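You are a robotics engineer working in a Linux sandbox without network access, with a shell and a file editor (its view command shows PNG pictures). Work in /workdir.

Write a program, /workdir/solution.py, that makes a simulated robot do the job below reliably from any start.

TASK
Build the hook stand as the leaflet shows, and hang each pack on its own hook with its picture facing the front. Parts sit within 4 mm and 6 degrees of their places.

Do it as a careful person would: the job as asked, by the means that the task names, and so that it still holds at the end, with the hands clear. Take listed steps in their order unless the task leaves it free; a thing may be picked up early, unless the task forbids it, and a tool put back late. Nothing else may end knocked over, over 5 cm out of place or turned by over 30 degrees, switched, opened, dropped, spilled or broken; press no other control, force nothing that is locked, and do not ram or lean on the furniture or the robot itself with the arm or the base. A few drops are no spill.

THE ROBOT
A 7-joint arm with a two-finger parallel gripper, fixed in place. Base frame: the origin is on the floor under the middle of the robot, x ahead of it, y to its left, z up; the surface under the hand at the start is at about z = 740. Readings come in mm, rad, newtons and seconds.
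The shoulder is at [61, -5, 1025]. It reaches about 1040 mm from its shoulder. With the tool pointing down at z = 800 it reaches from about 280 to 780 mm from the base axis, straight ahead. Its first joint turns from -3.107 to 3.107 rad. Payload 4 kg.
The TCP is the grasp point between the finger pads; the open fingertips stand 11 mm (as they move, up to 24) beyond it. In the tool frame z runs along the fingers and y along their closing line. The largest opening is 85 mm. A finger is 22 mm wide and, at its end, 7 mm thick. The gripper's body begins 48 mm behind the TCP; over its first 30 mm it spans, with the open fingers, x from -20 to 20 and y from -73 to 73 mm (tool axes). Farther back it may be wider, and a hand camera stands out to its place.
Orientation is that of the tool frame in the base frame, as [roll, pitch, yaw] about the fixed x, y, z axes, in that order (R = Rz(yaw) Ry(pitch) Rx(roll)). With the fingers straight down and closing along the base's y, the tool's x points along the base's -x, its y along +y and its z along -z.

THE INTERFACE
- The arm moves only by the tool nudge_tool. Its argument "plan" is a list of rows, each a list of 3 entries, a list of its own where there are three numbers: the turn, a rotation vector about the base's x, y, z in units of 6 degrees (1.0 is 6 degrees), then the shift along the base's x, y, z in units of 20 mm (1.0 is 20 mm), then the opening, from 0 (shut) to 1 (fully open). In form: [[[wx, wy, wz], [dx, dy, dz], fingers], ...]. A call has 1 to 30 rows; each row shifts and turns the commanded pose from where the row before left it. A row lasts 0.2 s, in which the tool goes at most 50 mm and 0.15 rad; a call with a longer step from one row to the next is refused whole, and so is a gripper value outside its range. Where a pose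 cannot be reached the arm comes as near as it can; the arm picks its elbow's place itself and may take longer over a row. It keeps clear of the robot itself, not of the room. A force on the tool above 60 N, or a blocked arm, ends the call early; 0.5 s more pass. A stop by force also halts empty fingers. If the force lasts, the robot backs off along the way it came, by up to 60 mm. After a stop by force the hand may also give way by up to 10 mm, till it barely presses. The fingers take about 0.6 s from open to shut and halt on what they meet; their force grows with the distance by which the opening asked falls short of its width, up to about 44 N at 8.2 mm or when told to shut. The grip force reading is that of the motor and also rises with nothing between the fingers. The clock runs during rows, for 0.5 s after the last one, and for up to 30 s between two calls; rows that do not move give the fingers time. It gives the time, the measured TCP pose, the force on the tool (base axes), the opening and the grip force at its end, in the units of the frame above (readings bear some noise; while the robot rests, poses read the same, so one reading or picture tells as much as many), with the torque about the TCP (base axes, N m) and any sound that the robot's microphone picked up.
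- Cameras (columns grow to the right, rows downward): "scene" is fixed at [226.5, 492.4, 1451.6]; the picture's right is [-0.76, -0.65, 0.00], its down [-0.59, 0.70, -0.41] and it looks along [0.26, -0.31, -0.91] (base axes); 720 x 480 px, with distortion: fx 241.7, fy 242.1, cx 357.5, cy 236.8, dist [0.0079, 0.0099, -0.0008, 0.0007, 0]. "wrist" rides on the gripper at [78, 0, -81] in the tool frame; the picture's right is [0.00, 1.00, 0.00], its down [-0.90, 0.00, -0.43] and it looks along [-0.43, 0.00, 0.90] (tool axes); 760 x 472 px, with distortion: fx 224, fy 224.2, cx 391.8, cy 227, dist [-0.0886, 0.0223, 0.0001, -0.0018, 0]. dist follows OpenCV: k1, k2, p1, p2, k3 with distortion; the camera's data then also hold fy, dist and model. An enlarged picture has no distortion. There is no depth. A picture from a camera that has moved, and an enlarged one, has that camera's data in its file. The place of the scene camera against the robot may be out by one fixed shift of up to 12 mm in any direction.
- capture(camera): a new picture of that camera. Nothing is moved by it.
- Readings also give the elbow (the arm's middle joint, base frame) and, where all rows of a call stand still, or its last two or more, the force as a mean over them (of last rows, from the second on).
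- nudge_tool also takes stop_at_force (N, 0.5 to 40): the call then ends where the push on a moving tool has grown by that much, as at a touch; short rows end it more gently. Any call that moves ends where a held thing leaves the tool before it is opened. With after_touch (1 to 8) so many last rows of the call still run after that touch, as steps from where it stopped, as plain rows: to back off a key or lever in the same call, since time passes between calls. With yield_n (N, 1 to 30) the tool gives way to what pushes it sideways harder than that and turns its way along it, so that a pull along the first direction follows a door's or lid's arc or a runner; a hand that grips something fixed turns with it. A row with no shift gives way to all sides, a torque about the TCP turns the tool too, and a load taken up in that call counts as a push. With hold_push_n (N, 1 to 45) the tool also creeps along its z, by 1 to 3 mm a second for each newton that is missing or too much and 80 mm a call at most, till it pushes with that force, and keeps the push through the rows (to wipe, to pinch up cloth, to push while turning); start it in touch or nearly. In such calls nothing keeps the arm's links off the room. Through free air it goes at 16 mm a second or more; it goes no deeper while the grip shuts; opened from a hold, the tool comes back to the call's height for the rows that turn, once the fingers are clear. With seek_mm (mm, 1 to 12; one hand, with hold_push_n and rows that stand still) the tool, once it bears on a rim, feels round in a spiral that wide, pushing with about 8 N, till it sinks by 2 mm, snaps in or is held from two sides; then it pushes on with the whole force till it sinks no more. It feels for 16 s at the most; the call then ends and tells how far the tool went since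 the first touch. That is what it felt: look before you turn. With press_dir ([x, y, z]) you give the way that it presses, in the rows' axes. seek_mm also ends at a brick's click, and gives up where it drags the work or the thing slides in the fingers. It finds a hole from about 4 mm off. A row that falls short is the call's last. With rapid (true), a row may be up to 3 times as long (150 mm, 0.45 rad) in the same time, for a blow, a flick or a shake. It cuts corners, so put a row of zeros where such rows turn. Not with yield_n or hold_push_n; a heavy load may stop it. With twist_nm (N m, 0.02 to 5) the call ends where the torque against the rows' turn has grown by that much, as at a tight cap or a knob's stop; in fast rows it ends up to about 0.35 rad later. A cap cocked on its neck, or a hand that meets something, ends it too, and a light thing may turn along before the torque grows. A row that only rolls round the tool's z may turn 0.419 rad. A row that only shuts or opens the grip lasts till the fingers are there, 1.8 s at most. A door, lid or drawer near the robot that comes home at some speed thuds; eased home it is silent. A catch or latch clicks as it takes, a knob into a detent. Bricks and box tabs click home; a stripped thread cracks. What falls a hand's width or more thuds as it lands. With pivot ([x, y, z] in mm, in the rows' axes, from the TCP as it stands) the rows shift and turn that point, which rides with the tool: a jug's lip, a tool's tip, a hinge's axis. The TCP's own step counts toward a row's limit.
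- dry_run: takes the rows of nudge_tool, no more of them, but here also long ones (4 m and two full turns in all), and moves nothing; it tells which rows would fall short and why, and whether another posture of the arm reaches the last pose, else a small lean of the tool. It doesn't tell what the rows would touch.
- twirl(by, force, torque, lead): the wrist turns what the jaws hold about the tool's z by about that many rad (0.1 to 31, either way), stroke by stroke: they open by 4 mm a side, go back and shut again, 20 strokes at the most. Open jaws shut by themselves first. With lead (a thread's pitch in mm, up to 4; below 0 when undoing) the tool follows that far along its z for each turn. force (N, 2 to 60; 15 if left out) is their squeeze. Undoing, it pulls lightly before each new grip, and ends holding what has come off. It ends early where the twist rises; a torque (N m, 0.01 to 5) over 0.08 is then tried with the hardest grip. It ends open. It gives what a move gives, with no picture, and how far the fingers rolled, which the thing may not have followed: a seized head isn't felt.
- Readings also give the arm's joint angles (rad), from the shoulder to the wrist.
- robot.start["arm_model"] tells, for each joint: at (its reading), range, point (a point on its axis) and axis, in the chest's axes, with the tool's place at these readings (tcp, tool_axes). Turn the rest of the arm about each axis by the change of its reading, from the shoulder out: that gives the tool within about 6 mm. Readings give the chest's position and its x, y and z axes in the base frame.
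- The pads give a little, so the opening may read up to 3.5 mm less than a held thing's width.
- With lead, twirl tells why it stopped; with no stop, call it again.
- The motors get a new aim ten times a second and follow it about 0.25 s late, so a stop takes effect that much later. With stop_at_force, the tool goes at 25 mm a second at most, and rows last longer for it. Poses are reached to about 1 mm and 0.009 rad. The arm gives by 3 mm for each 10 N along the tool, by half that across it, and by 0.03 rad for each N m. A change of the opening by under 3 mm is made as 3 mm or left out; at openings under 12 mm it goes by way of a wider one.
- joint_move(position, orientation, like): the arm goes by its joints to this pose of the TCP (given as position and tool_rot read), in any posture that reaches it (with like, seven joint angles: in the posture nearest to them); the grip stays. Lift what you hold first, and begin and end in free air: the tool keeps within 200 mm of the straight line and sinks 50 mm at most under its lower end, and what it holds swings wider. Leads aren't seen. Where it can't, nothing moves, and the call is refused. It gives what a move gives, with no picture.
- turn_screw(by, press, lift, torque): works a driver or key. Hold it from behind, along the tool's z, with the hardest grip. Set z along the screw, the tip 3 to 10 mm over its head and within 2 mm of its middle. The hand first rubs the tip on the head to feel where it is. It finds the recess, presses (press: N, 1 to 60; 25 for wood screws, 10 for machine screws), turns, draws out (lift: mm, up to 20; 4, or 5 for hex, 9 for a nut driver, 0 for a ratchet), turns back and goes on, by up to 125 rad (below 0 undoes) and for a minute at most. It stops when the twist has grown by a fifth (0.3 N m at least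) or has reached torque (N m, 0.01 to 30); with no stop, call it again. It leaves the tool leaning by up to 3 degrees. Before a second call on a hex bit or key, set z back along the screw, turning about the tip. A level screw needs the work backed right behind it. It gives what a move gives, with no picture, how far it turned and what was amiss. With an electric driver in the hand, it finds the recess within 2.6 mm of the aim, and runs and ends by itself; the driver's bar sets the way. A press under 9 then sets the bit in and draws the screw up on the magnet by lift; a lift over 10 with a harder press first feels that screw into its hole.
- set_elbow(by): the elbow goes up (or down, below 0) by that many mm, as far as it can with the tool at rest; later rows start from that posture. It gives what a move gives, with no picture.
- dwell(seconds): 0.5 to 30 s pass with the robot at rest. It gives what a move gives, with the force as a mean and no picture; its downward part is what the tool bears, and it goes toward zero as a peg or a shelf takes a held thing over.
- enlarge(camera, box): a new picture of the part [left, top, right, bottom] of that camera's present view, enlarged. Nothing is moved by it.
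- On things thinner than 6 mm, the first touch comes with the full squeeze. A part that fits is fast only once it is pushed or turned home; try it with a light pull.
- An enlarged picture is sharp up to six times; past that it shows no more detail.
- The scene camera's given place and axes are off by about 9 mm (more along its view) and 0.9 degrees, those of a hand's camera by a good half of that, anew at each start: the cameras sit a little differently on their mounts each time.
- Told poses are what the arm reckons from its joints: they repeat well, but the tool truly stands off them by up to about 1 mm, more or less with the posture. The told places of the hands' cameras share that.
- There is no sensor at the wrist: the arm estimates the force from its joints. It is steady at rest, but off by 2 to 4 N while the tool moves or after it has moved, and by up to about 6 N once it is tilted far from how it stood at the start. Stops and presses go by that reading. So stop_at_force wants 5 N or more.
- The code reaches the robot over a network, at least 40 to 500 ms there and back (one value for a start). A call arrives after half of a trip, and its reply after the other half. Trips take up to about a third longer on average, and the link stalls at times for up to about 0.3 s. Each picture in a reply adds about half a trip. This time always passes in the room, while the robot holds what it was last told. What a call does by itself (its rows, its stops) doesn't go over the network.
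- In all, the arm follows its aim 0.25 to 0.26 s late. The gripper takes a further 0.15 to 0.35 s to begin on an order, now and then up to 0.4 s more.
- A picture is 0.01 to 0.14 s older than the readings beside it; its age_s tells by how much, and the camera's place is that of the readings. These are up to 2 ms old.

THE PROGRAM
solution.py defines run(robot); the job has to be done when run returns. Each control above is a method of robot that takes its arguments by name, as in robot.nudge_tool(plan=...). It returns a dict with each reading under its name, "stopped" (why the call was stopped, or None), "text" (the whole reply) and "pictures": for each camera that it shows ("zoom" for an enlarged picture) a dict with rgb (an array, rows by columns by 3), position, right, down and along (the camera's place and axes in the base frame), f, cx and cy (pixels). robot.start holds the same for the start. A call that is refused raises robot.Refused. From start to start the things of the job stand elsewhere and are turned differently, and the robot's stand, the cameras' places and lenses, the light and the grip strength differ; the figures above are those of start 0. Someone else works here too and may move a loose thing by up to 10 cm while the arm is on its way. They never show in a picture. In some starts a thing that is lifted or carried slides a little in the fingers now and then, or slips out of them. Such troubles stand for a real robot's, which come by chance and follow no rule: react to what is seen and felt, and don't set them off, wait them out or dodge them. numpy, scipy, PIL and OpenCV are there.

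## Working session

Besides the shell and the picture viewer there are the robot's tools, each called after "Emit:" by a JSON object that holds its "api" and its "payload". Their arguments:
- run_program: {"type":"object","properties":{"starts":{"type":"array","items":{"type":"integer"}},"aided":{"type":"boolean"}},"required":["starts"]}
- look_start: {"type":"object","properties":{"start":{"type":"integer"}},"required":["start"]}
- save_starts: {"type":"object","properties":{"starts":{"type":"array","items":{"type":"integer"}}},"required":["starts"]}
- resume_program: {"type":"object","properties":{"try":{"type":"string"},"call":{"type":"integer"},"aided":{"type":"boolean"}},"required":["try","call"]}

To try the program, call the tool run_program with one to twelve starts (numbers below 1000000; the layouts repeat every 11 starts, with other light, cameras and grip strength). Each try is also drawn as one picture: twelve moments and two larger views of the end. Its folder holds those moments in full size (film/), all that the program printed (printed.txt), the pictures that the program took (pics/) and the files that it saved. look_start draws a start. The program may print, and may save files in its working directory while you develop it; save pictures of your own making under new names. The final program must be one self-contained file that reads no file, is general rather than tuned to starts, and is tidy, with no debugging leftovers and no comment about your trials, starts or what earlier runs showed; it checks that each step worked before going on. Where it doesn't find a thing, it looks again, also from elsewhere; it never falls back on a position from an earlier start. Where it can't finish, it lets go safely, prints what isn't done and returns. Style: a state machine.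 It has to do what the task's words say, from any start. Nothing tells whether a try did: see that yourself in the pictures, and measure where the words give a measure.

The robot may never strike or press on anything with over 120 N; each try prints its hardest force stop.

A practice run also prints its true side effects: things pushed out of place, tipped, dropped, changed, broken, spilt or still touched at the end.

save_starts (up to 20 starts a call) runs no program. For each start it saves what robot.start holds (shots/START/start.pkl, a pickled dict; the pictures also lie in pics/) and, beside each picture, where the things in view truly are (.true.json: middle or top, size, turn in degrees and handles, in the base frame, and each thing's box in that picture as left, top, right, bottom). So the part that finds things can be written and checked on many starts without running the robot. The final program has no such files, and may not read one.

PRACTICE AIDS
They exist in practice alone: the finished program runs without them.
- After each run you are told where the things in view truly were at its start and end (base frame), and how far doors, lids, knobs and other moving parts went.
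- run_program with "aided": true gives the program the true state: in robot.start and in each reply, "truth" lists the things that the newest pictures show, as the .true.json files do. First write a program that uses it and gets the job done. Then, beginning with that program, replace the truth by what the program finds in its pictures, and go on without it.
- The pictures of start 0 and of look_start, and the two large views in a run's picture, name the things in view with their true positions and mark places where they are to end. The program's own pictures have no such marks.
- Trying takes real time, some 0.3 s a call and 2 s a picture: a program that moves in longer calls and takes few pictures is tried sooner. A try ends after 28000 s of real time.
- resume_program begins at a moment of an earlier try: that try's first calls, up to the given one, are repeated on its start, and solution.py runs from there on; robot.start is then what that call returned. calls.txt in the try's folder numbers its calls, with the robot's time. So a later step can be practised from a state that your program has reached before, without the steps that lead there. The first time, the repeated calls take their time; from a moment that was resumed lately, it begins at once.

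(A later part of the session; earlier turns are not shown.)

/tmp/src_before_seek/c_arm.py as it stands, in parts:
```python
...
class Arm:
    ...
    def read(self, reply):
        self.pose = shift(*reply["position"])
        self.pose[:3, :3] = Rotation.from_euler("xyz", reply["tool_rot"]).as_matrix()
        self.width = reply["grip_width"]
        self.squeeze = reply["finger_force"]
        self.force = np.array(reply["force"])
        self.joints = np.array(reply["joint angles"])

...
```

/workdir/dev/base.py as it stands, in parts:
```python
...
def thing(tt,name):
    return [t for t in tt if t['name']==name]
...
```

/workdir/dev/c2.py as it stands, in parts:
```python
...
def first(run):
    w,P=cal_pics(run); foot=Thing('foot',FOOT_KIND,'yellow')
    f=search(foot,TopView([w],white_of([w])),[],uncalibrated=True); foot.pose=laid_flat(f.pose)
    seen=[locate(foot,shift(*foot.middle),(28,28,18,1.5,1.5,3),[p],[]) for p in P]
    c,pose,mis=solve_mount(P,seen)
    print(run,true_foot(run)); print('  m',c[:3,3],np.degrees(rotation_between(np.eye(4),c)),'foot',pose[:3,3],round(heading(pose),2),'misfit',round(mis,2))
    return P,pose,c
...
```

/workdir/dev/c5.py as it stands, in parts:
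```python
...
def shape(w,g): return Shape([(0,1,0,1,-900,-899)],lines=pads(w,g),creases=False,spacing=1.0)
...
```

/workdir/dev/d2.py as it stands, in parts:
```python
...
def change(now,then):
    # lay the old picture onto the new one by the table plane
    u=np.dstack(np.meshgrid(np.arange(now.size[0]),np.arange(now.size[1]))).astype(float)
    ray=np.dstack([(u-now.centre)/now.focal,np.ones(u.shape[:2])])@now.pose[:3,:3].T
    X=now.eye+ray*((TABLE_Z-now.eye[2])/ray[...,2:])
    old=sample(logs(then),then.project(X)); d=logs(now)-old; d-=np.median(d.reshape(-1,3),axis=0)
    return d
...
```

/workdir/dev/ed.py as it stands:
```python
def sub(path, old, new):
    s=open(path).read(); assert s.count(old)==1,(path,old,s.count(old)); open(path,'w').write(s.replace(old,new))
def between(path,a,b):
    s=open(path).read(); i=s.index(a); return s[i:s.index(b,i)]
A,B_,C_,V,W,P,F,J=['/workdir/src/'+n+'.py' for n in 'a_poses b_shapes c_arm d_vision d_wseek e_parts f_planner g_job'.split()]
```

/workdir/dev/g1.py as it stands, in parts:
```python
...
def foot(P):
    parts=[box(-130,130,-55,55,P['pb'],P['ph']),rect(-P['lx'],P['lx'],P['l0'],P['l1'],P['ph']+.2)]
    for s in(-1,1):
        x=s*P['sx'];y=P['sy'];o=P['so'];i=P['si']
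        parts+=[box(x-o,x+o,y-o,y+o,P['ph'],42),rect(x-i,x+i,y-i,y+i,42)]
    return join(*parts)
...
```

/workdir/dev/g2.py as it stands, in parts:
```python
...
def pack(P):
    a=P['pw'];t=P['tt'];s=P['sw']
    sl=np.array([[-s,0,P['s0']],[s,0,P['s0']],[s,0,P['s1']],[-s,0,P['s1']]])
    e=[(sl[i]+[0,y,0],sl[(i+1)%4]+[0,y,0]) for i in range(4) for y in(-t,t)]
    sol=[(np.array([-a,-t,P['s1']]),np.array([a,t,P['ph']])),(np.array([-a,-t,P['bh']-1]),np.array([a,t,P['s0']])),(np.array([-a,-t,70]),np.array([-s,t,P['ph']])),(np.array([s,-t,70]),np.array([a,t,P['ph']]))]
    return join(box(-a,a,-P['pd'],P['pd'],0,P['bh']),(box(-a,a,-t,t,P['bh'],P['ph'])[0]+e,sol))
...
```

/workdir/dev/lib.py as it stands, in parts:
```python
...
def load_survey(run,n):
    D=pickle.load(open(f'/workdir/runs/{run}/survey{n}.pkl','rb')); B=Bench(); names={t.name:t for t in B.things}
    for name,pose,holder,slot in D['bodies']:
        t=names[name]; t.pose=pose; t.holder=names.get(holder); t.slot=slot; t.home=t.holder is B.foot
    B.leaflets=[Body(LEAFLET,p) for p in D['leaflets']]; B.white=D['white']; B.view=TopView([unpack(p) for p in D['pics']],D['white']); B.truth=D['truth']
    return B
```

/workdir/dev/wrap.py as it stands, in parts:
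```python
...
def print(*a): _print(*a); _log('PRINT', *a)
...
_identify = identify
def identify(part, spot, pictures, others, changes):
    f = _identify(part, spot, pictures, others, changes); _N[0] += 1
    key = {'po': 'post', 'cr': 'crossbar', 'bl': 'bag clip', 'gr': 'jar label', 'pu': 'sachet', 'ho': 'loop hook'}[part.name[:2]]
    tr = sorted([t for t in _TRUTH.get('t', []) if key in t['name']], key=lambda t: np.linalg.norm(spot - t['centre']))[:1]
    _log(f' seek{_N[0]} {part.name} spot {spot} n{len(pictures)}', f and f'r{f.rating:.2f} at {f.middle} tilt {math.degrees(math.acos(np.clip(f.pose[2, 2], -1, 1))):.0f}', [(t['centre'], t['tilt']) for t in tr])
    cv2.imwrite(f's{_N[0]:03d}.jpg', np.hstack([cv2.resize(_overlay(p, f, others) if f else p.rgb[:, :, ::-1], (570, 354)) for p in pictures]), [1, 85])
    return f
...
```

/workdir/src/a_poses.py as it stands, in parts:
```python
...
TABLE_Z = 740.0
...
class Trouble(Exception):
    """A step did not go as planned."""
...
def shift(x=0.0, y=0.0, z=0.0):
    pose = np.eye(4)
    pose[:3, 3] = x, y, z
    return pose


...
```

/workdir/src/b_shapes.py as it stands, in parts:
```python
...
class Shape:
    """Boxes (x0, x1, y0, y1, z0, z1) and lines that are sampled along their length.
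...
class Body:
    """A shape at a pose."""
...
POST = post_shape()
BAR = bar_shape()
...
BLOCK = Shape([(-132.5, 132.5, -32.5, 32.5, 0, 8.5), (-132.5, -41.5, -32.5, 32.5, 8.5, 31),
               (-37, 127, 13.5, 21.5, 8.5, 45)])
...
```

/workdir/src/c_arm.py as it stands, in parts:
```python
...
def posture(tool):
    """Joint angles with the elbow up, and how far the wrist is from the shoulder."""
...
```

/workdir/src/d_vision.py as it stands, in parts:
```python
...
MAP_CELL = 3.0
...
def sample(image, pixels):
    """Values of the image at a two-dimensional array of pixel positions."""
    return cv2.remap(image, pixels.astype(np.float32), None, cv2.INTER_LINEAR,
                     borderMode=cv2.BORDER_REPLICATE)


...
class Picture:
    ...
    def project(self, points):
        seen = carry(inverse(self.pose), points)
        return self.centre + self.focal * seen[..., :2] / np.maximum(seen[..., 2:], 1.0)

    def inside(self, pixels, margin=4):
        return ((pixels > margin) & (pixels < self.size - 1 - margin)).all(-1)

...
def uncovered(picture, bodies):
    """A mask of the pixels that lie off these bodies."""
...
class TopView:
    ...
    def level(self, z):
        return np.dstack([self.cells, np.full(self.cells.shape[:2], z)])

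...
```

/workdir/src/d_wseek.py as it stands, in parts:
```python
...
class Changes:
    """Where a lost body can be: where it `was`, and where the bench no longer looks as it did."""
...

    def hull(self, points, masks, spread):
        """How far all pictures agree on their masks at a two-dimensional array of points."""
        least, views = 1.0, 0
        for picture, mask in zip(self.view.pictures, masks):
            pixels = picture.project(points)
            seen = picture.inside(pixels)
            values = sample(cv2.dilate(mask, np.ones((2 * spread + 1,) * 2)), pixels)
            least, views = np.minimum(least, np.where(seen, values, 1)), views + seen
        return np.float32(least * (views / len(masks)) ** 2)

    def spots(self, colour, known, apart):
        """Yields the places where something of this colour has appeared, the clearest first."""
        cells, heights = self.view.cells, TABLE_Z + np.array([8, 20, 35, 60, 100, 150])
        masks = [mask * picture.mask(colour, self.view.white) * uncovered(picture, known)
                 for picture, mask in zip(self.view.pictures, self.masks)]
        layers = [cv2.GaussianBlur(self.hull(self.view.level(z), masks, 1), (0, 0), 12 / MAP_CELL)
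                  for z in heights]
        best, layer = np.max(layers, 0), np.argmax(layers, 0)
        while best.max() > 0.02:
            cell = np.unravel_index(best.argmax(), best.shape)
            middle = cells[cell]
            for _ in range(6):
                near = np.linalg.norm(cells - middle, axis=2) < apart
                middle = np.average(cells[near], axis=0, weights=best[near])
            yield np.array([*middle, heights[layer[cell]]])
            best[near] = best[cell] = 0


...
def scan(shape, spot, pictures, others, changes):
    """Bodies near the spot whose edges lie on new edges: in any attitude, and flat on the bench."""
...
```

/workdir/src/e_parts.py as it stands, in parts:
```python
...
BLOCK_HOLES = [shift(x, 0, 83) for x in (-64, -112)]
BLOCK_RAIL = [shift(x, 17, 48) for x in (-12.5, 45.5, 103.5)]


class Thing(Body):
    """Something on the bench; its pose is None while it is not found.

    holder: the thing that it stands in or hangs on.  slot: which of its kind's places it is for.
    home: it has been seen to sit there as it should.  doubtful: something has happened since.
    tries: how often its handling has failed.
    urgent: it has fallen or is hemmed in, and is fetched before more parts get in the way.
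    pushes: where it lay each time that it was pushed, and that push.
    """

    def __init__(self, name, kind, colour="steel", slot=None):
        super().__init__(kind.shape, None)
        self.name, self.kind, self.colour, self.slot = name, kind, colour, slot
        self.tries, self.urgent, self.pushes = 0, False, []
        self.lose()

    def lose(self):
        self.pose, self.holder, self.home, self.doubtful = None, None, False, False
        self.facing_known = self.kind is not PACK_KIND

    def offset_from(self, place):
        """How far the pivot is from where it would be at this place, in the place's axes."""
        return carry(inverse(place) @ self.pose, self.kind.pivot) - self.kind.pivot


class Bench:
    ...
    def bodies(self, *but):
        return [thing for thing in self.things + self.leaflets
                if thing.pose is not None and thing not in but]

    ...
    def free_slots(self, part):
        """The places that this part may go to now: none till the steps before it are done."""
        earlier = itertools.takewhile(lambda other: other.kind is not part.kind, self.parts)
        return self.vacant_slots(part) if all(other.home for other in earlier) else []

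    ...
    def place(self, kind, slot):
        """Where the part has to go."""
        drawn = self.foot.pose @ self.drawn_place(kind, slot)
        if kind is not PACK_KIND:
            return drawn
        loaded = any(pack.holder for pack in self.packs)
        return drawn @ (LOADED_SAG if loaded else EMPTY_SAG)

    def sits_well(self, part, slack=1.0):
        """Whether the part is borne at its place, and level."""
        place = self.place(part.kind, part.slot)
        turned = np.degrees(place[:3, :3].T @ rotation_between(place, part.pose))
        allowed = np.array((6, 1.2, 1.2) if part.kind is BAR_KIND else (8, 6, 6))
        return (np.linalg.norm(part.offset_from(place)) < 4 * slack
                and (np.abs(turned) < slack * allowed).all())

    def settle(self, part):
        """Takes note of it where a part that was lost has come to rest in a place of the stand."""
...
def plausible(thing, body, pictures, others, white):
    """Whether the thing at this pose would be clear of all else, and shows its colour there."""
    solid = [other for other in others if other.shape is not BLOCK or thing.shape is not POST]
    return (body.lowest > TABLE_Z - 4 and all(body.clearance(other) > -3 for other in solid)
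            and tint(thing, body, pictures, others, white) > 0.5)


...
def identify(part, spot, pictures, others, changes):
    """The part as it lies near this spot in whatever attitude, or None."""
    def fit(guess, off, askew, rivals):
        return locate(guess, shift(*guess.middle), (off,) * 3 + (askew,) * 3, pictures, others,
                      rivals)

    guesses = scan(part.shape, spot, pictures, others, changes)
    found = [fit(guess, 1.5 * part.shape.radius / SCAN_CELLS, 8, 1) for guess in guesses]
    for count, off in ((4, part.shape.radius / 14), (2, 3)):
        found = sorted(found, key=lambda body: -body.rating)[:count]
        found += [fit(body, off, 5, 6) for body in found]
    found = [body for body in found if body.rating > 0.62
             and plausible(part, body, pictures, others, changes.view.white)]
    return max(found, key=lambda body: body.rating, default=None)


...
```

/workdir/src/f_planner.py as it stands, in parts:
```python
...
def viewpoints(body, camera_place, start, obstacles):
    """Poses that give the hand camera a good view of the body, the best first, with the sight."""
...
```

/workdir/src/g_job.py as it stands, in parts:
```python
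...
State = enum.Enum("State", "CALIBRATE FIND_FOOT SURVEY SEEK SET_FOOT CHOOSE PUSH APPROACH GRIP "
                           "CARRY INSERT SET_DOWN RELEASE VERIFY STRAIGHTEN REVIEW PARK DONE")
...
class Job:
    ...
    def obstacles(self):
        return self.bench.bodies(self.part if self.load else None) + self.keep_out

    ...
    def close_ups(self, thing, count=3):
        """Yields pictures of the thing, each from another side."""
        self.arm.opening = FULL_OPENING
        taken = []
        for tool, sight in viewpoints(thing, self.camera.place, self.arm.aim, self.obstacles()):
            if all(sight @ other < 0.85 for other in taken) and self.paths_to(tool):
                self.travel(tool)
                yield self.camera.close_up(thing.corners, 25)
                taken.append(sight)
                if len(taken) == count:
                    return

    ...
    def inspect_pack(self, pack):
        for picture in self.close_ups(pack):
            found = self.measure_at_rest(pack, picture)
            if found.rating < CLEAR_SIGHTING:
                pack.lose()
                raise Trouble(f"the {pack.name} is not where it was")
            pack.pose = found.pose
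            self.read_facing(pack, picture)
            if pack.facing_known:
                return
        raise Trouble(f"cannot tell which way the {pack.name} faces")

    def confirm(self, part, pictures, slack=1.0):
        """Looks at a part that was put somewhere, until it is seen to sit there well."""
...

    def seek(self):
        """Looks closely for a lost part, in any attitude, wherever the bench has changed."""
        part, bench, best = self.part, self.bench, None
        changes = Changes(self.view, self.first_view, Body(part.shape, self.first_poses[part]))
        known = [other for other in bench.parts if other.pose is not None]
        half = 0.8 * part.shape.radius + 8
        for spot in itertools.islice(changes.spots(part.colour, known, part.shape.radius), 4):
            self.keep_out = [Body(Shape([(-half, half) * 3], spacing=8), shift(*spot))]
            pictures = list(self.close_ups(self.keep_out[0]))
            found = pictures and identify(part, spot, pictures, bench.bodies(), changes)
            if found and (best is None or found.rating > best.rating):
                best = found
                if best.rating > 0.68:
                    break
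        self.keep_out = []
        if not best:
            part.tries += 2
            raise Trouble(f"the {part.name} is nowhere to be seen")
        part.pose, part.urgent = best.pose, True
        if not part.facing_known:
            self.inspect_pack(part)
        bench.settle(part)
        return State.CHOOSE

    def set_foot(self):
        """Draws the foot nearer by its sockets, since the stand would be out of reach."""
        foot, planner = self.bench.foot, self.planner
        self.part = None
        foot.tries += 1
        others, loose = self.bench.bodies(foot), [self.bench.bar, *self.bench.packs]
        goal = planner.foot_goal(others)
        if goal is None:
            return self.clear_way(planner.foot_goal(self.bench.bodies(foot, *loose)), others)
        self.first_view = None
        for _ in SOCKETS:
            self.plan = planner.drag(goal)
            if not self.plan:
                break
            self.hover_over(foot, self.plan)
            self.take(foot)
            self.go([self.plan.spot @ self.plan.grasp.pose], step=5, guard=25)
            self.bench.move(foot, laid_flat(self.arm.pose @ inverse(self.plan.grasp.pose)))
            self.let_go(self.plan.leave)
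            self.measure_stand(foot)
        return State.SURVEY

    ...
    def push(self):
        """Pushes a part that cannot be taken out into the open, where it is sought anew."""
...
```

```bash
cd /workdir && cat src/f_planner.py
```

```text
# -------------------------------------------------------------------------- planning

BACK_OFF = 70.0
CLEAR_HEIGHT = TABLE_Z + 195
# Leans of the hand (degrees) for which there is room at the stand.
EASY_LEAN = {POST_KIND: 30, BAR_KIND: 30, HOOK_KIND: 40, PACK_KIND: 0}
# A way to move a part: which twin of it is taken and by which grasp, where it goes (to a slot
# of the stand, or else to a pose on the bench), and the openings to take and to leave it with.
Plan = collections.namedtuple("Plan", "twin grasp slot spot take leave")
# The tool's poses before and after pushing a part along the bench.
Push = collections.namedtuple("Push", "start end")
PUSH_OPENING = 6.0
PUSHING_TIPS = Shape([(-11, 11, -10.5, 10.5, -20, 0)], spacing=5.0)
# What the hand is like on a journey: its opening, and a held body in the tool's frame.
Cargo = collections.namedtuple("Cargo", "opening load")


def moving_bodies(tool, cargo):
    hand = hand_at(tool, cargo.opening)
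    return [hand, Body(cargo.load.shape, tool @ cargo.load.pose)] if cargo.load else [hand]


def room(movers, obstacles, enough=12.0):
    """The least gap between the moving bodies and the obstacles or the bench top."""
    least = enough
    for mover in movers:
        lowest = mover.lowest
        least = min(least, lowest - TABLE_Z + 3)
        for obstacle in obstacles:
            if obstacle.highest > lowest - least:
                least = mover.clearance(obstacle, least)
            if least < 0:
                return least
    return least


def is_clear(path, cargo, obstacles, needed):
    def free(tools):
        return all(ease(tool) > -3 and room(moving_bodies(tool, cargo), obstacles, needed) >= needed
                   for tool in tools)
    return free(path[:1]) and free(subdivide(path, 16, 6))


def within_reach(tool, by_leaning):
    """The pose drawn toward the robot, or leaned outward, until the arm reaches it."""
    for _ in range(60):
        joints, stretch = posture(tool)
        if stretch < FULL_STRETCH - 4 and joints[5] < WRIST_BEND - 0.04:
            break
        here = shift(*tool[:3, 3]) @ turn(Z_AXIS, bearing(tool[:3, 3]))
        tool = here @ (turn(Y_AXIS, -1) if by_leaning else shift(-4)) @ inverse(here) @ tool
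    return tool


def shortfall(tool, cargo, height):
    return height - min(body.lowest for body in moving_bodies(tool, cargo))


def hoist(tool, cargo, obstacles, height, needed):
    """A free path from this pose up to where the hand and its load are above `height`."""
    ways = [(0, *way) for way in itertools.product((0, -0.4, 0.3), (False, True))]
    for back, slant, by_leaning in ways + [(50, 0, False), (100, 0, False)]:
        path = [tool, tool @ shift(z=-back)] if back else [tool]
        while len(path) < 16 and shortfall(path[-1], cargo, height) > 0.5:
            rise = min(25, shortfall(path[-1], cargo, height))
            outward = turn(Z_AXIS, bearing(path[-1][:3, 3]))[:2, 0]
            path.append(within_reach(shift(*slant * rise * outward, rise) @ path[-1], by_leaning))
        if is_clear(path, cargo, obstacles, needed):
            return path
    return None


def crossing(start, end, cargo, obstacles, height, needed):
    """A free path between two raised poses that keeps every joint within its range."""
    first, last = posture(start)[0], posture(end)[0]
    distance, _ = gap(start, end)
    count = math.ceil(max(distance / 35, np.abs(last - first).max() / 0.13, 1))
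    for inward in (0, 70, 150):
        path = [start]
        for share in np.arange(1, count) / count:
            tool = tool_at(first + share * (last - first))
            outward = turn(Z_AXIS, bearing(tool[:3, 3]))[:2, 0]
            tool = shift(*-inward * math.sin(math.pi * share) * outward,
                         max(0, shortfall(tool, cargo, height))) @ tool
            path.append(within_reach(tool, False))
        if is_clear(path + [end], cargo, obstacles, needed):
            return path + [end]
    return None


def route(start, end, cargo, obstacles):
    """Three paths, up, across and down, that lead from one pose to another; or None."""
    height = max([CLEAR_HEIGHT] + [body.highest + 12 for body in obstacles if body.shape is BAR])
    needed = min(room(moving_bodies(tool, cargo), obstacles, 9) for tool in (start, end)) - 1.5
    up, down = (hoist(tool, cargo, obstacles, height, needed)
                or hoist(tool, cargo, obstacles, height, min(needed, 1.5)) for tool in (start, end))
    across = up and down and crossing(up[-1], down[-1], cargo, obstacles, height, needed)
    return (up, across, down[::-1]) if across else None


def reach_margin(way, grasp):
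    """How far inside its limits the arm stays when it takes a part along this way."""
    seat = way[-1] @ grasp.pose
    if seat[2, 2] > -0.45 or hand_at(seat, grasp.width + 2).lowest < TABLE_Z + 2:
        return -math.inf
    return min(ease(seat), ease(way[0] @ grasp.pose), ease(seat @ shift(z=-BACK_OFF)))


def reach_cost(way, grasp):
    margin = reach_margin(way, grasp)
    return 2 * max(0.0, 25 - margin) if margin > 0 else math.inf


def finger_room(part, way, grasp, obstacles):
    """The opening with which the hand can take or leave the part there, and the gap it has."""
    seat, seated = way[-1] @ grasp.pose, Body(part.shape, way[-1])
    shut = [hand_at(pose @ grasp.pose, grasp.width + 2)
            for pose in [way[0], *subdivide(way, 12, 6)]]
    least, best = room(shut, obstacles, 6), (0.0, -math.inf)
    if least < 1.5:
        return best
    for spare in (22, 14, 8):
        opened = [hand_at(seat @ shift(z=-back), grasp.width + spare)
                  for back in np.linspace(0, BACK_OFF, 5)]
        free = min(least, room(opened, obstacles, 6), opened[0].clearance(seated, 6) + 1.5)
        if free > best[1] + 1:
            best = grasp.width + spare, free
        if free > least - 1:
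            break
    return best


def lying(shape, rest):
    """The pose of a body in this attitude on the bench top, with its middle over the origin."""
    body = Body(shape, rest)
    return shift(*-body.middle[:2], TABLE_Z - body.lowest) @ rest


@contextlib.contextmanager
def supposing(part, pose):
    """Lets the part lie at this pose for the time being."""
    before, (part.pose, part.holder) = (part.pose, part.holder), (pose, None)
    yield
    part.pose, part.holder = before


class Ground:
    """Where on the bench a part may lie; it keeps farther from tall and from urgent things."""

    def __init__(self, view, obstacles, known=()):
        self.view, self.bare = view, view.share("wood", TABLE_Z, [*obstacles, *known])
        shunned = [body for body in obstacles
                   if body.highest > TABLE_Z + 120 or getattr(body, "urgent", False)]
        self.distance = np.minimum(self._distance(obstacles), self._distance(shunned) / 3)

    def _distance(self, bodies):
        free = np.ones(self.bare.shape, np.uint8)
        for body in bodies:
            cells = np.int32((body.corners[:, :2] - self.view.origin) / MAP_CELL)
            cv2.fillConvexPoly(free, cv2.convexHull(cells), 0)
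        outside, inside = (cv2.distanceTransform(mask, cv2.DIST_L2, 5) for mask in (free, 1 - free))
        return MAP_CELL * (np.minimum(outside, 100) - inside)

    def bears(self, body):
        """Whether there is bench top, and nothing unknown, under and round the body."""
        rim = body.corners + 25 * unit((body.corners - body.middle) * [1, 1, 0])
        points = [body.middle + share * (rim - body.middle) for share in (0, 0.4, 0.7, 1)]
        return self.view.look_up(self.bare, np.vstack(points)).min() > 0.5

    def spare(self, body):
        """How far the points of the body are from the obstacles, seen from above."""
        points = carry(body.pose, body.shape.points[::4])
        return np.minimum(self.view.look_up(self.distance, points), 40)


def pushing_poses(part, way):
    """Yields tool poses with the fingertips just behind the part, as seen along this way."""
    core, across = carry(part.pose, part.shape.core), np.cross(Z_AXIS, way)
    for lean, aside, roll, offset, height in itertools.product(
            (0, 20, 40, 55), span(60, 30), (180, 135, 225, 90, 270), (0, 7, -7), (3.5, 13.5)):
        tool = turn(Z_AXIS, bearing(core) + aside) @ turn(Y_AXIS, -lean) @ turn(Z_AXIS, roll)
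        tool = shift(*core + offset * across) @ tool @ POINT_DOWN
        tips = Body(PUSHING_TIPS, tool)
        tips.pose = shift(z=TABLE_Z + height - tips.lowest) @ tips.pose
        if part.lowest - 3 < tips.lowest < core[2] - 2:
            while (apart := tips.clearance(part, 5)) < 5:
                tips.pose = shift(*max(1, 5 - apart) * -way) @ tips.pose
            yield tips.pose @ shift(z=-fingertip(PUSH_OPENING))


class Planner:
    """Chooses grasps that suit both where a part is and where it has to go."""

    def __init__(self, bench):
        self.bench = bench

    def way_in(self, part, slot, spot):
        """The poses that lead the part to a slot of the stand, or to a spot on the bench."""
        if slot is None:
            return [shift(z=25) @ spot, spot]
        return self.bench.way_to(self.bench.place(part.kind, slot), part.kind)

    def holds(self, part, held):
        """Yields the ways to hold the part, as (cost, twin, grasp, way out)."""
        kind, spare = part.kind, part.tries or abs(part.pose[2, 2]) < 0.98
        for twin in kind.twins:
            if held:
                yield 0, twin, held._replace(pose=inverse(twin) @ held.pose), None
                continue
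            way_out = [pose @ twin for pose in self.bench.way_out(part)]
            for extra, choice in ((0, kind.grasps), (40, kind.spare_grasps if spare else ())):
                for grasp in choice:
                    cost = extra + grasp.cost + reach_cost(way_out, grasp)
                    if cost < math.inf:
                        yield cost, twin, grasp, way_out

    def choose(self, part, goals, held=None, first_fit=False, wanted=lambda goal: True):
        """The best plan for one of the goals, or None.  `held` is a grasp already taken."""
        obstacles = self.bench.bodies(part)
        loose = [body for body in obstacles if getattr(body, "holder", None) is None
                 and body is not self.bench.foot]
        holds, ways = list(self.holds(part, held)), [self.way_in(part, *goal) for goal in goals]

        def can_rise(pose, grasp):
            cargo = Cargo(grasp.width, Body(part.shape, inverse(grasp.pose)))
            return hoist(pose @ grasp.pose, cargo, obstacles, CLEAR_HEIGHT, 1.5)

        @functools.lru_cache(maxsize=None)
        def taking(index):
            _, _, grasp, way_out = holds[index]
            take, spare = (0, 6) if held else finger_room(part, way_out, grasp, obstacles)
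            return take, spare if held or (spare > 1.5 and can_rise(way_out[0], grasp)) else 0

        @functools.lru_cache(maxsize=None)
        def usable(number):
            bodies = [Body(part.shape, pose) for pose in ways[number]]
            return room(bodies, loose) > 2 and wanted(goals[number])

        options = sorted((hold[0] + reach_cost(way, hold[2]), index, number)
                         for index, hold in enumerate(holds) for number, way in enumerate(ways))
        best, lowest = None, math.inf
        for cost, index, number in options:
            if cost >= lowest or (best and first_fit):
                break
            (_, twin, grasp, _), (take, spare) = holds[index], taking(index)
            if spare > 1.5 and usable(number):
                leave, free = finger_room(part, ways[number], grasp, obstacles)
                cost += 5 * (6 - spare) + 5 * (6 - free)
                if free > 1.5 and cost < lowest and can_rise(ways[number][0], grasp):
                    best, lowest = Plan(twin, grasp, *goals[number], take, leave), cost
        return best

    def fitting(self, part, held=None, first_fit=False):
        """A plan that takes the part straight to a place of the stand."""
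        goals = [(slot, None) for slot in self.bench.free_slots(part)]
        return self.choose(part, goals, held, first_fit)

    def free_spots(self, part, rest, view):
        """Goals on bare stretches of the bench, with the part in this attitude."""
        ground, near = Ground(view, self.bench.bodies(part)), bearing(self.bench.foot.middle)
        flat, spots = lying(part.shape, rest), []
        for angle in range(0, 360, 30):
            rated, turned = [], turn(Z_AXIS, angle) @ flat
            for offset, radius in grid(np.arange(-18, 46, 3), np.arange(380, 681, 25)):
                body = Body(part.shape, around(near + offset, radius, 0) @ turned)
                spare = ground.spare(body).min()
                if spare > 12 and body.distance_to(part) > 20 and ground.bears(body):
                    awkward = abs(offset) + abs(radius - 500) / 8 + 2 * max(0, near + offset - 75)
                    rated.append((4 * spare - awkward, body.pose))
            spots += itertools.islice(unlike(part.shape, rated, 45), 6)
        return [(None, body.pose) for body in sorted(spots, key=lambda body: -body.rating)]

    def stopover(self, part, view, held=None):
        """A plan that sets the part down on a free spot from which it can go to its place."""
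        def leads_on(goal):
            with supposing(part, goal[1]):
                return self.fitting(part, first_fit=True) is not None

        plans = (self.choose(part, self.free_spots(part, rest, view), held, wanted=leads_on)
                 for rest in part.kind.rests if self.bench.free_slots(part))
        return next(filter(None, plans), None)

    def can_right(self, part, rests, goal):
        """Whether the part could be taken from this goal and be left in one of these attitudes."""
        def suits(grasp, rest):
            hand = hand_at(lying(part.shape, rest) @ grasp.pose, grasp.width + 8)
            return hand.pose[2, 2] < -0.47 and hand.lowest > TABLE_Z + 2

        with supposing(part, goal[1]):
            return not rests or any(
                any(suits(grasp, rest) for rest in rests)
                and finger_room(part, way_out, grasp, self.bench.bodies(part))[1] > 3
                for _, _, grasp, way_out in self.holds(part, None))

    def set_down(self, part, view, held=None):
        """A plan that sets the part down on a free spot, as nearly upright as can be."""
        for rank, rest in enumerate(part.kind.rests):
            better = () if held else part.kind.rests[:rank]
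            plan = self.choose(part, self.free_spots(part, rest, view), held,
                               wanted=functools.partial(self.can_right, part, better))
            if plan:
                return plan
        return None

    def push(self, part, view):
        """A push that brings a part that cannot be taken to where there is more room for it."""
        obstacles, cargo = self.bench.bodies(part), Cargo(PUSH_OPENING, None)
        ground = Ground(view, obstacles, [part])

        def freedom(body):
            spare, far = ground.spare(body), abs(radius_of(body.middle) - 520)
            return (spare.min() + spare.mean() - max(0, far - 120)) / 2

        def brushing(pose):
            return room([Body(part.shape, shift(z=3) @ pose)], obstacles, 2)

        moves, now = [], freedom(part)
        futile = [push.end[:3, 3] - push.start[:3, 3] for place, push in part.pushes
                  if math.dist(place, part.middle) < 10]
        for angle in range(0, 360, 20):
            way = turn(Z_AXIS, angle)[:3, 0]
            if any(way @ unit(earlier) > 0.7 for earlier in futile):
                continue
            for length in range(15, 181, 15):
                body = Body(part.shape, shift(*length * way) @ part.pose)
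                if brushing(body.pose) < brushing(part.pose) - 1.5:
                    break
                if ground.bears(body):
                    moves.append((freedom(body) - now - length / 20, angle, length))

        @functools.lru_cache(maxsize=None)
        def starts(angle):
            free = (tool for tool in pushing_poses(part, turn(Z_AXIS, angle)[:3, 0])
                    if ease(tool) > 0 and is_clear([tool], cargo, [part], 4)
                    and is_clear([tool, tool @ shift(z=-BACK_OFF)], cargo, [*obstacles, part], 2))
            return list(itertools.islice(free, 12))

        for _, angle, length in sorted((move for move in moves if move[0] > 0), reverse=True):
            for start in starts(angle):
                end = shift(*(length + 7) * turn(Z_AXIS, angle)[:3, 0]) @ start
                above = [tool @ shift(z=-BACK_OFF) for tool in (start, end)]
                if (is_clear([start, end, above[1]], cargo, obstacles, 2) and
                        all(hoist(tool, cargo, obstacles, CLEAR_HEIGHT, 2) for tool in above)):
                    return Push(start, end)
        return None

    def making_room(self, part, view):
        """The part to set aside so that the hand may get at this one, and the plan for that."""
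        def leeway(other):
            return part.clearance(other, 200) - 0.9 * (other.highest - part.lowest)

        bench = self.bench
        near = [body for body in bench.bodies(part) if body in bench.parts and leeway(body) < 10]
        for other in sorted(near, key=leeway):
            while bench.borne_by(other):
                other = min(bench.borne_by(other), key=leeway)
            plan = other is not part and self.set_down(other, view)
            if plan:
                return other, plan
        return None

    def easy_grasps(self, parts):
        """Grasps of these parts that leave room at the stand and, on the block, can be had."""
        kind = parts[0].kind
        easy = [grasp for grasp in kind.grasps if abs(grasp.lean) <= EASY_LEAN[kind]]
        for way in [self.bench.way_out(part) for part in parts if part.holder]:
            ways = [[pose @ twin for pose in way] for twin in kind.twins]
            easy = [grasp for grasp in easy if any(reach_margin(way, grasp) > 3 for way in ways)]
        return sorted(easy, key=lambda grasp: grasp.cost)

    def reach_test(self):
        """A test of whether the arm reaches all places of a stand on a foot at some pose."""
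        places = []
        for step in self.bench.steps[::-1]:
            kind, easy = step[0].kind, self.easy_grasps(step)
            drawn = [self.bench.drawn_place(kind, slot) for slot in range(len(step))]
            places += [(shift(*kind.way_in[0]) @ place, place, easy) for place in drawn if easy]

        def test(foot, margin):
            return all(any(reach_margin([foot @ before, foot @ place], grasp) > margin
                           for grasp in easy) for before, place, easy in places)
        return test

    def foot_goal(self, obstacles):
        """The nearest free pose of the foot at which the whole stand is well within reach."""
        foot, in_reach = self.bench.foot, self.reach_test()
        moves = sorted(grid(np.arange(6, 121, 6), span(60, 20), span(16, 4)),
                       key=lambda move: move[0] + abs(move[1]) / 20 + 2 * abs(move[2]))
        for margin, (distance, aside, spin) in itertools.product((18, 8), moves):
            back = -distance * turn(Z_AXIS, bearing(foot.middle) + aside)[:3, 0]
            goal = shift(*back) @ foot.pose @ turn(Z_AXIS, spin)
            if in_reach(goal, margin) and not self.in_the_way(goal, obstacles):
                return goal
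        return None

    def in_the_way(self, goal, obstacles):
        """The obstacles that the foot would brush on its way to this pose."""
        foot = self.bench.foot
        sweep = [Body(FOOT, pose) for pose in subdivide([foot.pose, goal], 15, 6)]
        return [other for other in obstacles
                if min(body.clearance(other, 6) for body in sweep) < foot.clearance(other, 6) - 0.5]

    def drag(self, goal):
        """A plan that takes the socket that is farther from its goal there.

        The foot swings about its other socket meanwhile.
        """
        foot = self.bench.foot
        now, then = (carry(pose, [socket[:3, 3] for socket in SOCKETS])
                     for pose in (foot.pose, goal))
        obstacles = self.bench.bodies(foot)
        for end in np.argsort(-np.linalg.norm(then - now, axis=1)):
            along = (then[end] - now[1 - end]) * (2 * end - 1)
            spot = shift(*then[end]) @ turn(Z_AXIS, math.degrees(math.atan2(along[1], along[0])))
            spot = spot @ inverse(SOCKETS[end])
            for grasp in sorted(FOOT_KIND.grasps, key=lambda grasp: grasp.cost):
                if (grasp.pose[0, 3] > 0) == end and reach_margin([spot, foot.pose], grasp) > 3:
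                    (take, spare), (leave, free) = (finger_room(foot, [pose], grasp, obstacles)
                                                    for pose in (foot.pose, spot))
                    if min(spare, free) > 1.5:
                        return Plan(UPRIGHT, grasp, None, spot, take, leave)
        return None

    def straddle(self):
        """A plan that puts the open fingers astride the fitted bar, between two hooks."""
        bar, place = self.bench.bar, self.bench.place(BAR_KIND, 0)
        for grasp in sorted(BETWEEN_HOOKS, key=lambda one: one.cost + reach_cost([place], one)):
            opening, free = finger_room(bar, [place], grasp, self.bench.bodies(bar))
            if free > 1.5 and reach_margin([place], grasp) > 3:
                return Plan(UPRIGHT, grasp, 0, None, opening, opening)
        return None


def viewpoints(body, camera_place, start, obstacles):
    """Poses that give the hand camera a good view of the body, the best first, with the sight."""
    rated, now = [], posture(start)[0]
    points = carry(body.pose, body.shape.points[::8])
    for roll, lean, aside, farther in itertools.product(
            (180, 135, 225, 90, 270, 50, 310), (-20, 0, 20, 40), (0, -0.5, 0.5), (0, 40, 90)):
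        tool = turn(Z_AXIS, bearing(body.middle)) @ turn(Y_AXIS, -lean) @ turn(Z_AXIS, roll)
        tool = tool @ POINT_DOWN
        sight = tool[:3, :3] @ unit(np.array([-0.14, aside, 1]))
        eye = body.middle - (max(200, 2.0 * body.shape.radius) + farther) * sight
        tool[:3, 3] = eye - tool[:3, :3] @ camera_place[:3, 3]
        if ease(tool) > 8 and sight[2] < -0.7:
            cost = (15 * np.abs(posture(tool)[0] - now).max() + farther / 4 + abs(lean) / 4
                    + 10 * abs(aside))
            if body.shape is PACK:
                cost += 200 * max(0, 0.5 - abs(body.pose[:3, 1] @ sight))
            hidden = np.any([other.blocks(eye, points) for other in obstacles
                             if other is not body], axis=0)
            rated.append((cost + 150 * hidden.mean(), tool, sight))
    for _, tool, sight in sorted(rated, key=lambda view: view[0]):
        hand = hand_at(tool, FULL_OPENING)
        if hand.lowest > TABLE_Z + 122 and room([hand], obstacles, 25) >= 25:
            yield tool, sight
```

```bash
cd /workdir && cat src/a_poses.py src/c_arm.py
```

```text
"""Builds the hook stand from its parts and hangs the three packs on it.

The hand camera is calibrated on the fingers.  Every part is then measured by
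fitting its outline to pictures: where it lies, how it sits in the fingers, and where
it has come to rest.  Lengths are in mm and poses are 4x4 matrices in the base frame.
"""
import collections
import contextlib
import dataclasses
import enum
import functools
import itertools
import math

import cv2
import numpy as np
from scipy.optimize import least_squares
from scipy.spatial.transform import Rotation

TABLE_Z = 740.0
FULL_OPENING = 85.0
X_AXIS, Y_AXIS, Z_AXIS = np.eye(3)


class Trouble(Exception):
    """A step did not go as planned."""


class Moved(Trouble):
    """A thing is no longer where it was seen."""


# ----------------------------------------------------------------------------- poses

def shift(x=0.0, y=0.0, z=0.0):
    pose = np.eye(4)
    pose[:3, 3] = x, y, z
    return pose


def twist(step):
    """The pose made of the shift step[:3] and the rotation vector step[3:] (rad)."""
    pose = shift(*step[:3])
    pose[:3, :3] = cv2.Rodrigues(np.array(step[3:], float))[0]
    return pose


def turn(axis, degrees):
    return twist([0, 0, 0, *(math.radians(degrees) * np.asarray(axis))])


def inverse(pose):
    back = np.eye(4)
    back[:3, :3] = pose[:3, :3].T
    back[:3, 3] = -pose[:3, :3].T @ pose[:3, 3]
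    return back


def carry(pose, points):
    return np.asarray(points, float) @ pose[:3, :3].T + pose[:3, 3]


def heading(pose):
    """Direction of a pose's x axis seen from above, in degrees."""
    return math.degrees(math.atan2(pose[1, 0], pose[0, 0]))


def laid_flat(pose):
    return shift(*pose[:2, 3], TABLE_Z) @ turn(Z_AXIS, heading(pose))


def rotation_between(a, b):
    """The rotation vector, in the outer frame, that turns pose a into pose b."""
    return Rotation.from_matrix(b[:3, :3] @ a[:3, :3].T).as_rotvec()


def gap(a, b):
    """Distance (mm) and angle (degrees) between two poses."""
    cosine = (np.sum(a[:3, :3] * b[:3, :3]) - 1) / 2
    return np.linalg.norm(a[:3, 3] - b[:3, 3]), math.degrees(math.acos(np.clip(cosine, -1, 1)))


def blend(a, b, share):
    pose = twist([0, 0, 0, *(share * rotation_between(a, b))]) @ a
    pose[:3, 3] = a[:3, 3] + share * (b[:3, 3] - a[:3, 3])
    return pose


def subdivide(poses, step, angle):
    """The poses after the first, with more put in so that no step is too long."""
    dense = []
    for a, b in zip(poses, poses[1:]):
        distance, turned = gap(a, b)
        count = max(1, math.ceil(max(distance / step, turned / angle)))
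        dense += [blend(a, b, (i + 1) / count) for i in range(count)]
    return dense


def unit(vectors):
    return vectors / np.maximum(np.linalg.norm(vectors, axis=-1, keepdims=True), 1e-9)


def grid(*axes):
    return np.array(list(itertools.product(*axes)), float)


def span(reach, step):
    count = int(round(reach / step))
    return np.arange(-count, count + 1) * step

# ------------------------------------------------------------------------------- arm

SHOULDER = np.array([60.0, 0.0, 1025.0])
UPPER_ARM, FOREARM, WRIST_TO_TCP = 420.8, 314.3, 309.5
FULL_STRETCH, WRIST_BEND = 727.0, 1.97
LEFTMOST, LEFTMOST_HIGH = 110, 84  # bearings beyond which the robot's own mast is in the way
POINT_DOWN = turn(Y_AXIS, 180)


def bearing(point):
    """Direction of a point from the arm's first axis, in degrees."""
    return math.degrees(math.atan2(point[1] - SHOULDER[1], point[0] - SHOULDER[0]))


def radius_of(point):
    return math.hypot(point[0] - SHOULDER[0], point[1] - SHOULDER[1])


def around(direction, radius, z):
    """The pose at this bearing and radius from the first axis, x pointing outward."""
    return shift(*SHOULDER[:2]) @ turn(Z_AXIS, direction) @ shift(radius, 0, z)


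def posture(tool):
    """Joint angles with the elbow up, and how far the wrist is from the shoulder."""
    wrist = tool[:3, 3] - WRIST_TO_TCP * tool[:3, 2] - SHOULDER
    stretch = np.linalg.norm(wrist)
    cosine = (stretch ** 2 - UPPER_ARM ** 2 - FOREARM ** 2) / (2 * UPPER_ARM * FOREARM)
    q1 = math.atan2(wrist[1], wrist[0])
    q4 = math.acos(np.clip(cosine, -1, 1))
    q2 = math.acos(wrist[2] / stretch) - math.atan2(
        FOREARM * math.sin(q4), UPPER_ARM + FOREARM * math.cos(q4))
    hand = (twist([0, 0, 0, 0, -q2 - q4, 0]) @ twist([0, 0, 0, 0, 0, -q1]) @ tool)[:3, :3]
    q5 = -math.atan2(hand[1, 2], hand[0, 2])
    q6 = math.acos(np.clip(hand[2, 2], -1, 1))
    q7 = math.atan2(hand[2, 1], hand[2, 0])
    return np.array([q1, q2, 0.0, q4, q5, q6, q7]), stretch


def tool_at(q):
    """The inverse of posture."""
    arm = twist([*SHOULDER, 0, 0, q[0]]) @ twist([0, 0, 0, 0, q[1], 0]) @ shift(z=UPPER_ARM)
    arm = arm @ twist([0, 0, 0, 0, q[3], 0]) @ shift(z=FOREARM) @ twist([0, 0, 0, 0, 0, -q[4]])
    return arm @ twist([0, 0, 0, 0, q[5], 0]) @ twist([0, 0, WRIST_TO_TCP, 0, 0, math.pi - q[6]])


def ease(tool):
    """How far a pose is inside the arm's limits, in mm or in half degrees."""
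    q, stretch = posture(tool)
    spare = min(2.45 - q[3], 2.3 - abs(q[4]), q[5] - 0.3, WRIST_BEND - q[5], 2.92 - abs(q[6]))
    return min(FULL_STRETCH - stretch, 2 * math.degrees(spare), 2 * (LEFTMOST - math.degrees(q[0])))


class Arm:
    """Moves the tool through poses and keeps track of the commanded pose."""

    def __init__(self, robot):
        self.robot = robot
        self._read(robot.start)
        self.aim = self.pose.copy()
        self.opening = min(self.width, FULL_OPENING)

    def _read(self, reply):
        self.pose = shift(*reply["position"])
        self.pose[:3, :3] = Rotation.from_euler("xyz", reply["tool_rot"]).as_matrix()
        self.width = reply["grip_width"]
        self.squeeze = reply["finger_force"]
        self.force = np.array(reply["force"])
        self.joints = np.array(reply["joint angles"])

    @property
    def hand(self):
        return hand_at(self.pose, min(self.width, FULL_OPENING))

    @property
    def askew(self):
        """Whether the joints have drifted far from the posture with the elbow up."""
        return np.abs(self.joints - posture(self.pose)[0]).max() > 0.9

    def _row(self, a, b):
        return [(rotation_between(a, b) / math.radians(6)).tolist(),
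                ((b[:3, 3] - a[:3, 3]) / 20).tolist(), self.opening / FULL_OPENING]

    def move(self, poses, step=35.0, guard=None, settle=2):
        """Goes through the poses.  Returns False where it was stopped on the way."""
        dense = subdivide([self.aim, *poses], step, min(7.5, step * 0.4))
        dense += [dense[-1]] * settle
        options = {"stop_at_force": guard} if guard else {}
        for first in range(0, len(dense), 30):
            chunk = [self.aim] + dense[first:first + 30]
            reply = self.robot.nudge_tool(
                plan=[self._row(a, b) for a, b in zip(chunk, chunk[1:])], **options)
            self._read(reply)
            self.aim = chunk[-1]
            distance, angle = gap(self.aim, self.pose)
            if reply["stopped"] or distance > 12 or angle > 4:
                self.aim = self.pose.copy()
                return False
        if not guard:
            self.aim = blend(self.aim, self.pose, 1.0 if distance > 2 or angle > 0.8 else 0.25)
        return True

    def set_opening(self, opening):
        self.opening = float(np.clip(opening, 0, FULL_OPENING))
        self._read(self.robot.nudge_tool(plan=[self._row(self.aim, self.aim)] * 2))

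    def raise_elbow(self):
        self._read(self.robot.set_elbow(by=250))
        self.aim = self.pose.copy()

    def unwind(self, tool):
        """Goes by the joints to this pose, with the elbow up, if there is such a way."""
        with contextlib.suppress(self.robot.Refused):
            self._read(self.robot.joint_move(
                position=tool[:3, 3].tolist(),
                orientation=Rotation.from_matrix(tool[:3, :3]).as_euler("xyz").tolist(),
                like=posture(tool)[0].tolist()))
            self.aim = self.pose.copy()
```

```bash
cd /workdir && cp -r src /tmp/src_before_nested && cat > /tmp/e1.py <<'EOF'
exec(open('/workdir/dev/ed.py').read())
sub(P,'''    solid = [other for other in others if other.shape is not BLOCK or thing.shape is not POST]
''','''    solid = [other for other in others if {thing.shape, other.shape} not in NESTED]
''')
sub(P,'''BLOCK_RAIL = [shift(x, 17, 48) for x in (-12.5, 45.5, 103.5)]
''','''BLOCK_RAIL = [shift(x, 17, 48) for x in (-12.5, 45.5, 103.5)]
NESTED = [{POST, BLOCK}, {POST, BAR}]  # one goes into a hole that the other's shape leaves out
''')
sub(P,'''    pushes: where it lay each time that it was pushed, and that push.
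''','''    pushes: where it lay each time that it was pushed, and that push.
    lost_at: where it was last known to be.  searches: how often in a row it was sought in vain.
''')
sub(P,'''        self.tries, self.urgent, self.pushes = 0, False, []
        self.lose()

    def lose(self):
''','''        self.tries, self.urgent, self.pushes = 0, False, []
        self.lost_at, self.searches = None, 0
        self.lose()

    def lose(self):
        if self.pose is not None:
            self.lost_at = self.middle
''')
sub(P,'''def identify(part, spot, pictures, others, changes):
    """The part as it lies near this spot in whatever attitude, or None."""
''','''def identify(part, spot, pictures, others, changes, places):
    """The part as it lies near this spot, in whatever attitude or in one of its places; or None."""
''')
sub(P,'''    guesses = scan(part.shape, spot, pictures, others, changes)
''','''    guesses = scan(part.shape, spot, pictures, others, changes)
    guesses += [place for place in places if math.dist(place.middle, spot) < part.shape.radius]
''')
sub(P,'''    def sits_well(self, part, slack=1.0):''','''    def open_places(self, part):
        """The part as it would be in each place that it may go to now."""
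        return [Body(part.shape, self.place(part.kind, slot)) for slot in self.free_slots(part)]

    def sits_well(self, part, slack=1.0):''')
old=between(J,'    def seek(self):','    def set_foot(self):')
new='''    def seek(self):
        """Looks closely for a lost part: at its place if it was near, and wherever there is change."""
        part, bench, best = self.part, self.bench, None
        changes = Changes(self.view, self.first_view, Body(part.shape, self.first_poses[part]))
        known = [other for other in bench.parts if other.pose is not None]
        places, half = bench.open_places(part), 0.8 * part.shape.radius + 8
        spots = [place.middle for place in places
                 if part.lost_at is not None and math.dist(place.middle, part.lost_at) < 60][:1]
        spots += itertools.islice(changes.spots(part.colour, known, part.shape.radius),
                                  4 + 2 * min(part.searches, 2))
        for spot in spots:
            self.keep_out = [Body(Shape([(-half, half) * 3], spacing=8), shift(*spot))]
            pictures = list(self.close_ups(self.keep_out[0]))
            found = pictures and identify(part, spot, pictures, bench.bodies(), changes, places)
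            if found and (best is None or found.rating > best.rating):
                best = found
                if best.rating > 0.68:
                    break
        self.keep_out = []
        if not best:
            part.tries, part.searches = part.tries + 2, part.searches + 1
            raise Trouble(f"the {part.name} is nowhere to be seen")
        part.pose, part.urgent, part.searches = best.pose, True, 0
        if not part.facing_known:
            self.inspect_pack(part)
        bench.settle(part)
        return State.CHOOSE

'''
sub(J,old,new)
sub(J,'''        """Looks closely for a lost part: at its place if it was near, and wherever there is change."""''',
'''        """Looks closely for a lost part, at its place and wherever the bench has changed."""''')
sub(J,'''        taken = []
        for tool, sight in viewpoints(thing, self.camera.place, self.arm.aim, self.obstacles()):
''','''        taken = []
        for tool, sight in viewpoints(thing, self.camera.place, self.arm.aim, self.obstacles(),
                                      self.part.searches):
''')
sub(J,'''            if pack.facing_known:
                return
        raise Trouble(f"cannot tell''','''            if pack.facing_known:
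                pack.searches = 0
                return
        pack.searches += 1
        raise Trouble(f"cannot tell''')
sub(F,'''def viewpoints(body, camera_place, start, obstacles):
    """Poses that give the hand camera a good view of the body, the best first, with the sight."""
    rated, now = [], posture(start)[0]
''','''def viewpoints(body, camera_place, start, obstacles, retry=0):
    """Poses that give the hand camera a good view of the body, the best first, with the sight.

    For each retry the order is a different one.
    """
    rated, now, chance = [], posture(start)[0], np.random.default_rng(retry)
''')
sub(F,'''                    + 10 * abs(aside))
''','''                    + 10 * abs(aside) + (chance.uniform(0, 50) if retry else 0))
''')
old=between(W,'    def hull(self','        layers = [')
new='''    def hull(self, points, masks, spread, windows=None):
        """How far the pictures agree on their masks at a two-dimensional array of points.

        A picture has no say on points that lie outside it or outside its window.
        """
        least, views = 1.0, 0
        for index, (picture, mask) in enumerate(zip(self.view.pictures, masks)):
            pixels = picture.project(points)
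            seen = picture.inside(pixels)
            if windows:
                seen &= sample(windows[index], pixels) > 0.5
            values = sample(cv2.dilate(mask, np.ones((2 * spread + 1,) * 2)), pixels)
            least, views = np.minimum(least, np.where(seen, values, 1)), views + seen
        return np.float32(least * (views / len(masks)) ** 2)

    def spots(self, colour, known, apart):
        """Yields the places where something of this colour has appeared, the clearest first."""
        cells, heights = self.view.cells, TABLE_Z + np.array([8, 20, 35, 60, 100, 150])
        windows = [uncovered(picture, known) for picture in self.view.pictures]
        masks = [mask * picture.mask(colour, self.view.white) * window
                 for picture, mask, window in zip(self.view.pictures, self.masks, windows)]
'''
sub(W,old,new)
sub(W,'''        layers = [cv2.GaussianBlur(self.hull(self.view.level(z), masks, 1), (0, 0), 12 / MAP_CELL)
                  for z in heights]
''','''        layers = [cv2.GaussianBlur(self.hull(self.view.level(z), masks, 1, windows), (0, 0),
                                   12 / MAP_CELL) for z in heights]
''')
sub('/workdir/dev/wrap.py','''def identify(part, spot, pictures, others, changes):
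    f = _identify(part, spot, pictures, others, changes)''','''def identify(part, spot, pictures, others, changes, places):
    f = _identify(part, spot, pictures, others, changes, places)''')
EOF
python3 /tmp/e1.py && export OMP_NUM_THREADS=1 && time python3 dev/d14.py > /tmp/spots_new.txt; paste <(cut -c1-75 /tmp/spots_old.txt) <(sed 's/.*rank/rank/' /tmp/spots_new.txt) | awk '{print}' | grep -v -E 'rank 0 of .*rank 0 of' ; wc -l /tmp/spots_*.txt
```

```text
030_start39 163 hook 3 [584. 361. 778.] rank 1 of 8 d 3 dz -30	rank 1 of 8 d 3 dz -30
032_start54 254 green pack [150. 497. 751.] rank None of 0 	rank None of 0 
  46 /tmp/spots_new.txt
  46 /tmp/spots_old.txt
  92 total
real	0m23.088s
user	0m22.948s
sys	0m1.194s
```

```bash
cd /workdir && export OMP_NUM_THREADS=1 && cat > dev/d15.py <<'EOF'
exec(open('/workdir/dev/lib.py').read())
run='032_start54'
ns=sorted(int(f.split('survey')[-1][:-4]) for f in glob.glob(f'/workdir/runs/{run}/survey*.pkl')); print(ns)
B=load_survey(run,254); first=load_survey(run,ns[0])
for n in ns[:3]:
    b=load_survey(run,n); print(n,b.foot.middle, len(b.view.pictures))
p=B.packs[1]; print([(q.name,None if q.pose is None else q.middle) for q in B.parts])
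c=np.array([150,497,751.])
ims=[]
for pic in B.view.pictures:
    u=pic.project(c); print(u,pic.size)
    im=pic.rgb[:,:,::-1].copy(); m=pic.mask('green',B.white); w=uncovered(pic,[o for o in B.parts if o.pose is not None])
    x,y=np.int32(u); crop=lambda a: cv2.resize(cv2.copyMakeBorder(a,60,60,60,60,0)[y:y+120,x:x+120],(360,360),interpolation=cv2.INTER_NEAREST)
    ims.append(np.vstack([crop(im),crop(np.uint8(np.dstack([w*120,m*255,m*0])))]))
cv2.imwrite('/workdir/v/a.jpg',np.hstack(ims))
EOF
python3 dev/d15.py; python3 dev/brief.py 032_start54 | grep -n -i -E 'green' | cut -c1-170 | head -20
```

```text
[13, 42, 110, 177, 199, 254, 275, 323, 428, 488, 577]
13 [325.1  490.24 761.  ] 3
42 [325.1  490.24 761.  ] 9
110 [325.1  490.24 761.  ] 3
[('post 1', array([434.86, 440.21, 827.  ])), ('post 2', array([262.74, 592.78, 827.  ])), ('crossbar', array([ 541.59,  143.56, 1148.95])), ('hook 1', array([472.12, 251.9 , 771.9 ])), ('hook 2', array([432.16, 209.86, 771.9 ])), ('hook 3', array([392.2 , 167.82, 771.9 ])), ('blue pack', array([141.45, 577.67, 792.  ])), ('green pack', None), ('purple pack', array([ 67.75, 570.09, 792.  ]))]
[411.27 318.37] [760 473]
[277.48 338.39] [760 473]
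[149.52 422.88] [760 473]
[167.7  365.37] [760 473]
[356.79 301.2 ] [760 473]
[418.01 301.56] [760 473]
[396.11 381.21] [760 473]
[211.36 423.08] [760 473]
[ 85.99 563.25] [760 473]
7:[SEEK green pack]  seek5 green pack spot [185. 611.9 748. ] n3 None [([141.0, 636.0, 751.0], 90)]
8:[SEEK green pack]  seek6 green pack spot [119.1 668.8 760. ] n3 r0.91 at [142.2 635.1 751. ] tilt 90 [([141.0, 636.0, 751.0], 90)]
9:[SEEK green pack]  cpu 37.0
10:[CHOOSE green pack]  plan green pack slot None lean 75 cost 75.0 w46 open 54/68 spot [111.6 530.4 750.9] up [ 0. -1. 0.]
26:[SEEK green pack] PRINT SEEK: the green pack is nowhere to be seen
27:[SEEK green pack]  seek81 green pack spot [174. 477.2 748. ] n3 r0.91 at [151.1 496.5 751. ] tilt 90 [([150.0, 497.0, 751.0], 90)]
28:[CHOOSE green pack]  plan green pack slot None lean 50 cost 65.0 w46 open 68/68 spot [262.9 379.1 740. ] up [0. 0. 1.]
29:[SET_DOWN green pack]  #303 t886 nudge n14 g6 p[282. 368.5 819.3] F[-2.2 0.6 0.4] w45.6 f10.3 dq0.03 e82 stopped in row 13: the force on the tool changed by as much as
52:[CARRY green pack]  #570 t1641 nudge n20 gNone p[ 278.6 419.1 1015.8] F[-1.2 -1.6 0.9] w54.0 f0.0 dq0.39 e77 heard: thud
53:[CARRY green pack] PRINT FORCED green pack at 0.51 from [278.7 418. 988.4]
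54:[CARRY green pack] PRINT CARRY: the green pack has left the fingers
55:[SEEK green pack]  seek199 green pack spot [269.9 407.5 800. ] n3 r0.89 at [270.1 408.8 792.3] tilt 0 [([270.0, 409.0, 792.0], 0)]
56:[SEEK green pack]  cpu 29.4
```

View /workdir/v/a.jpg

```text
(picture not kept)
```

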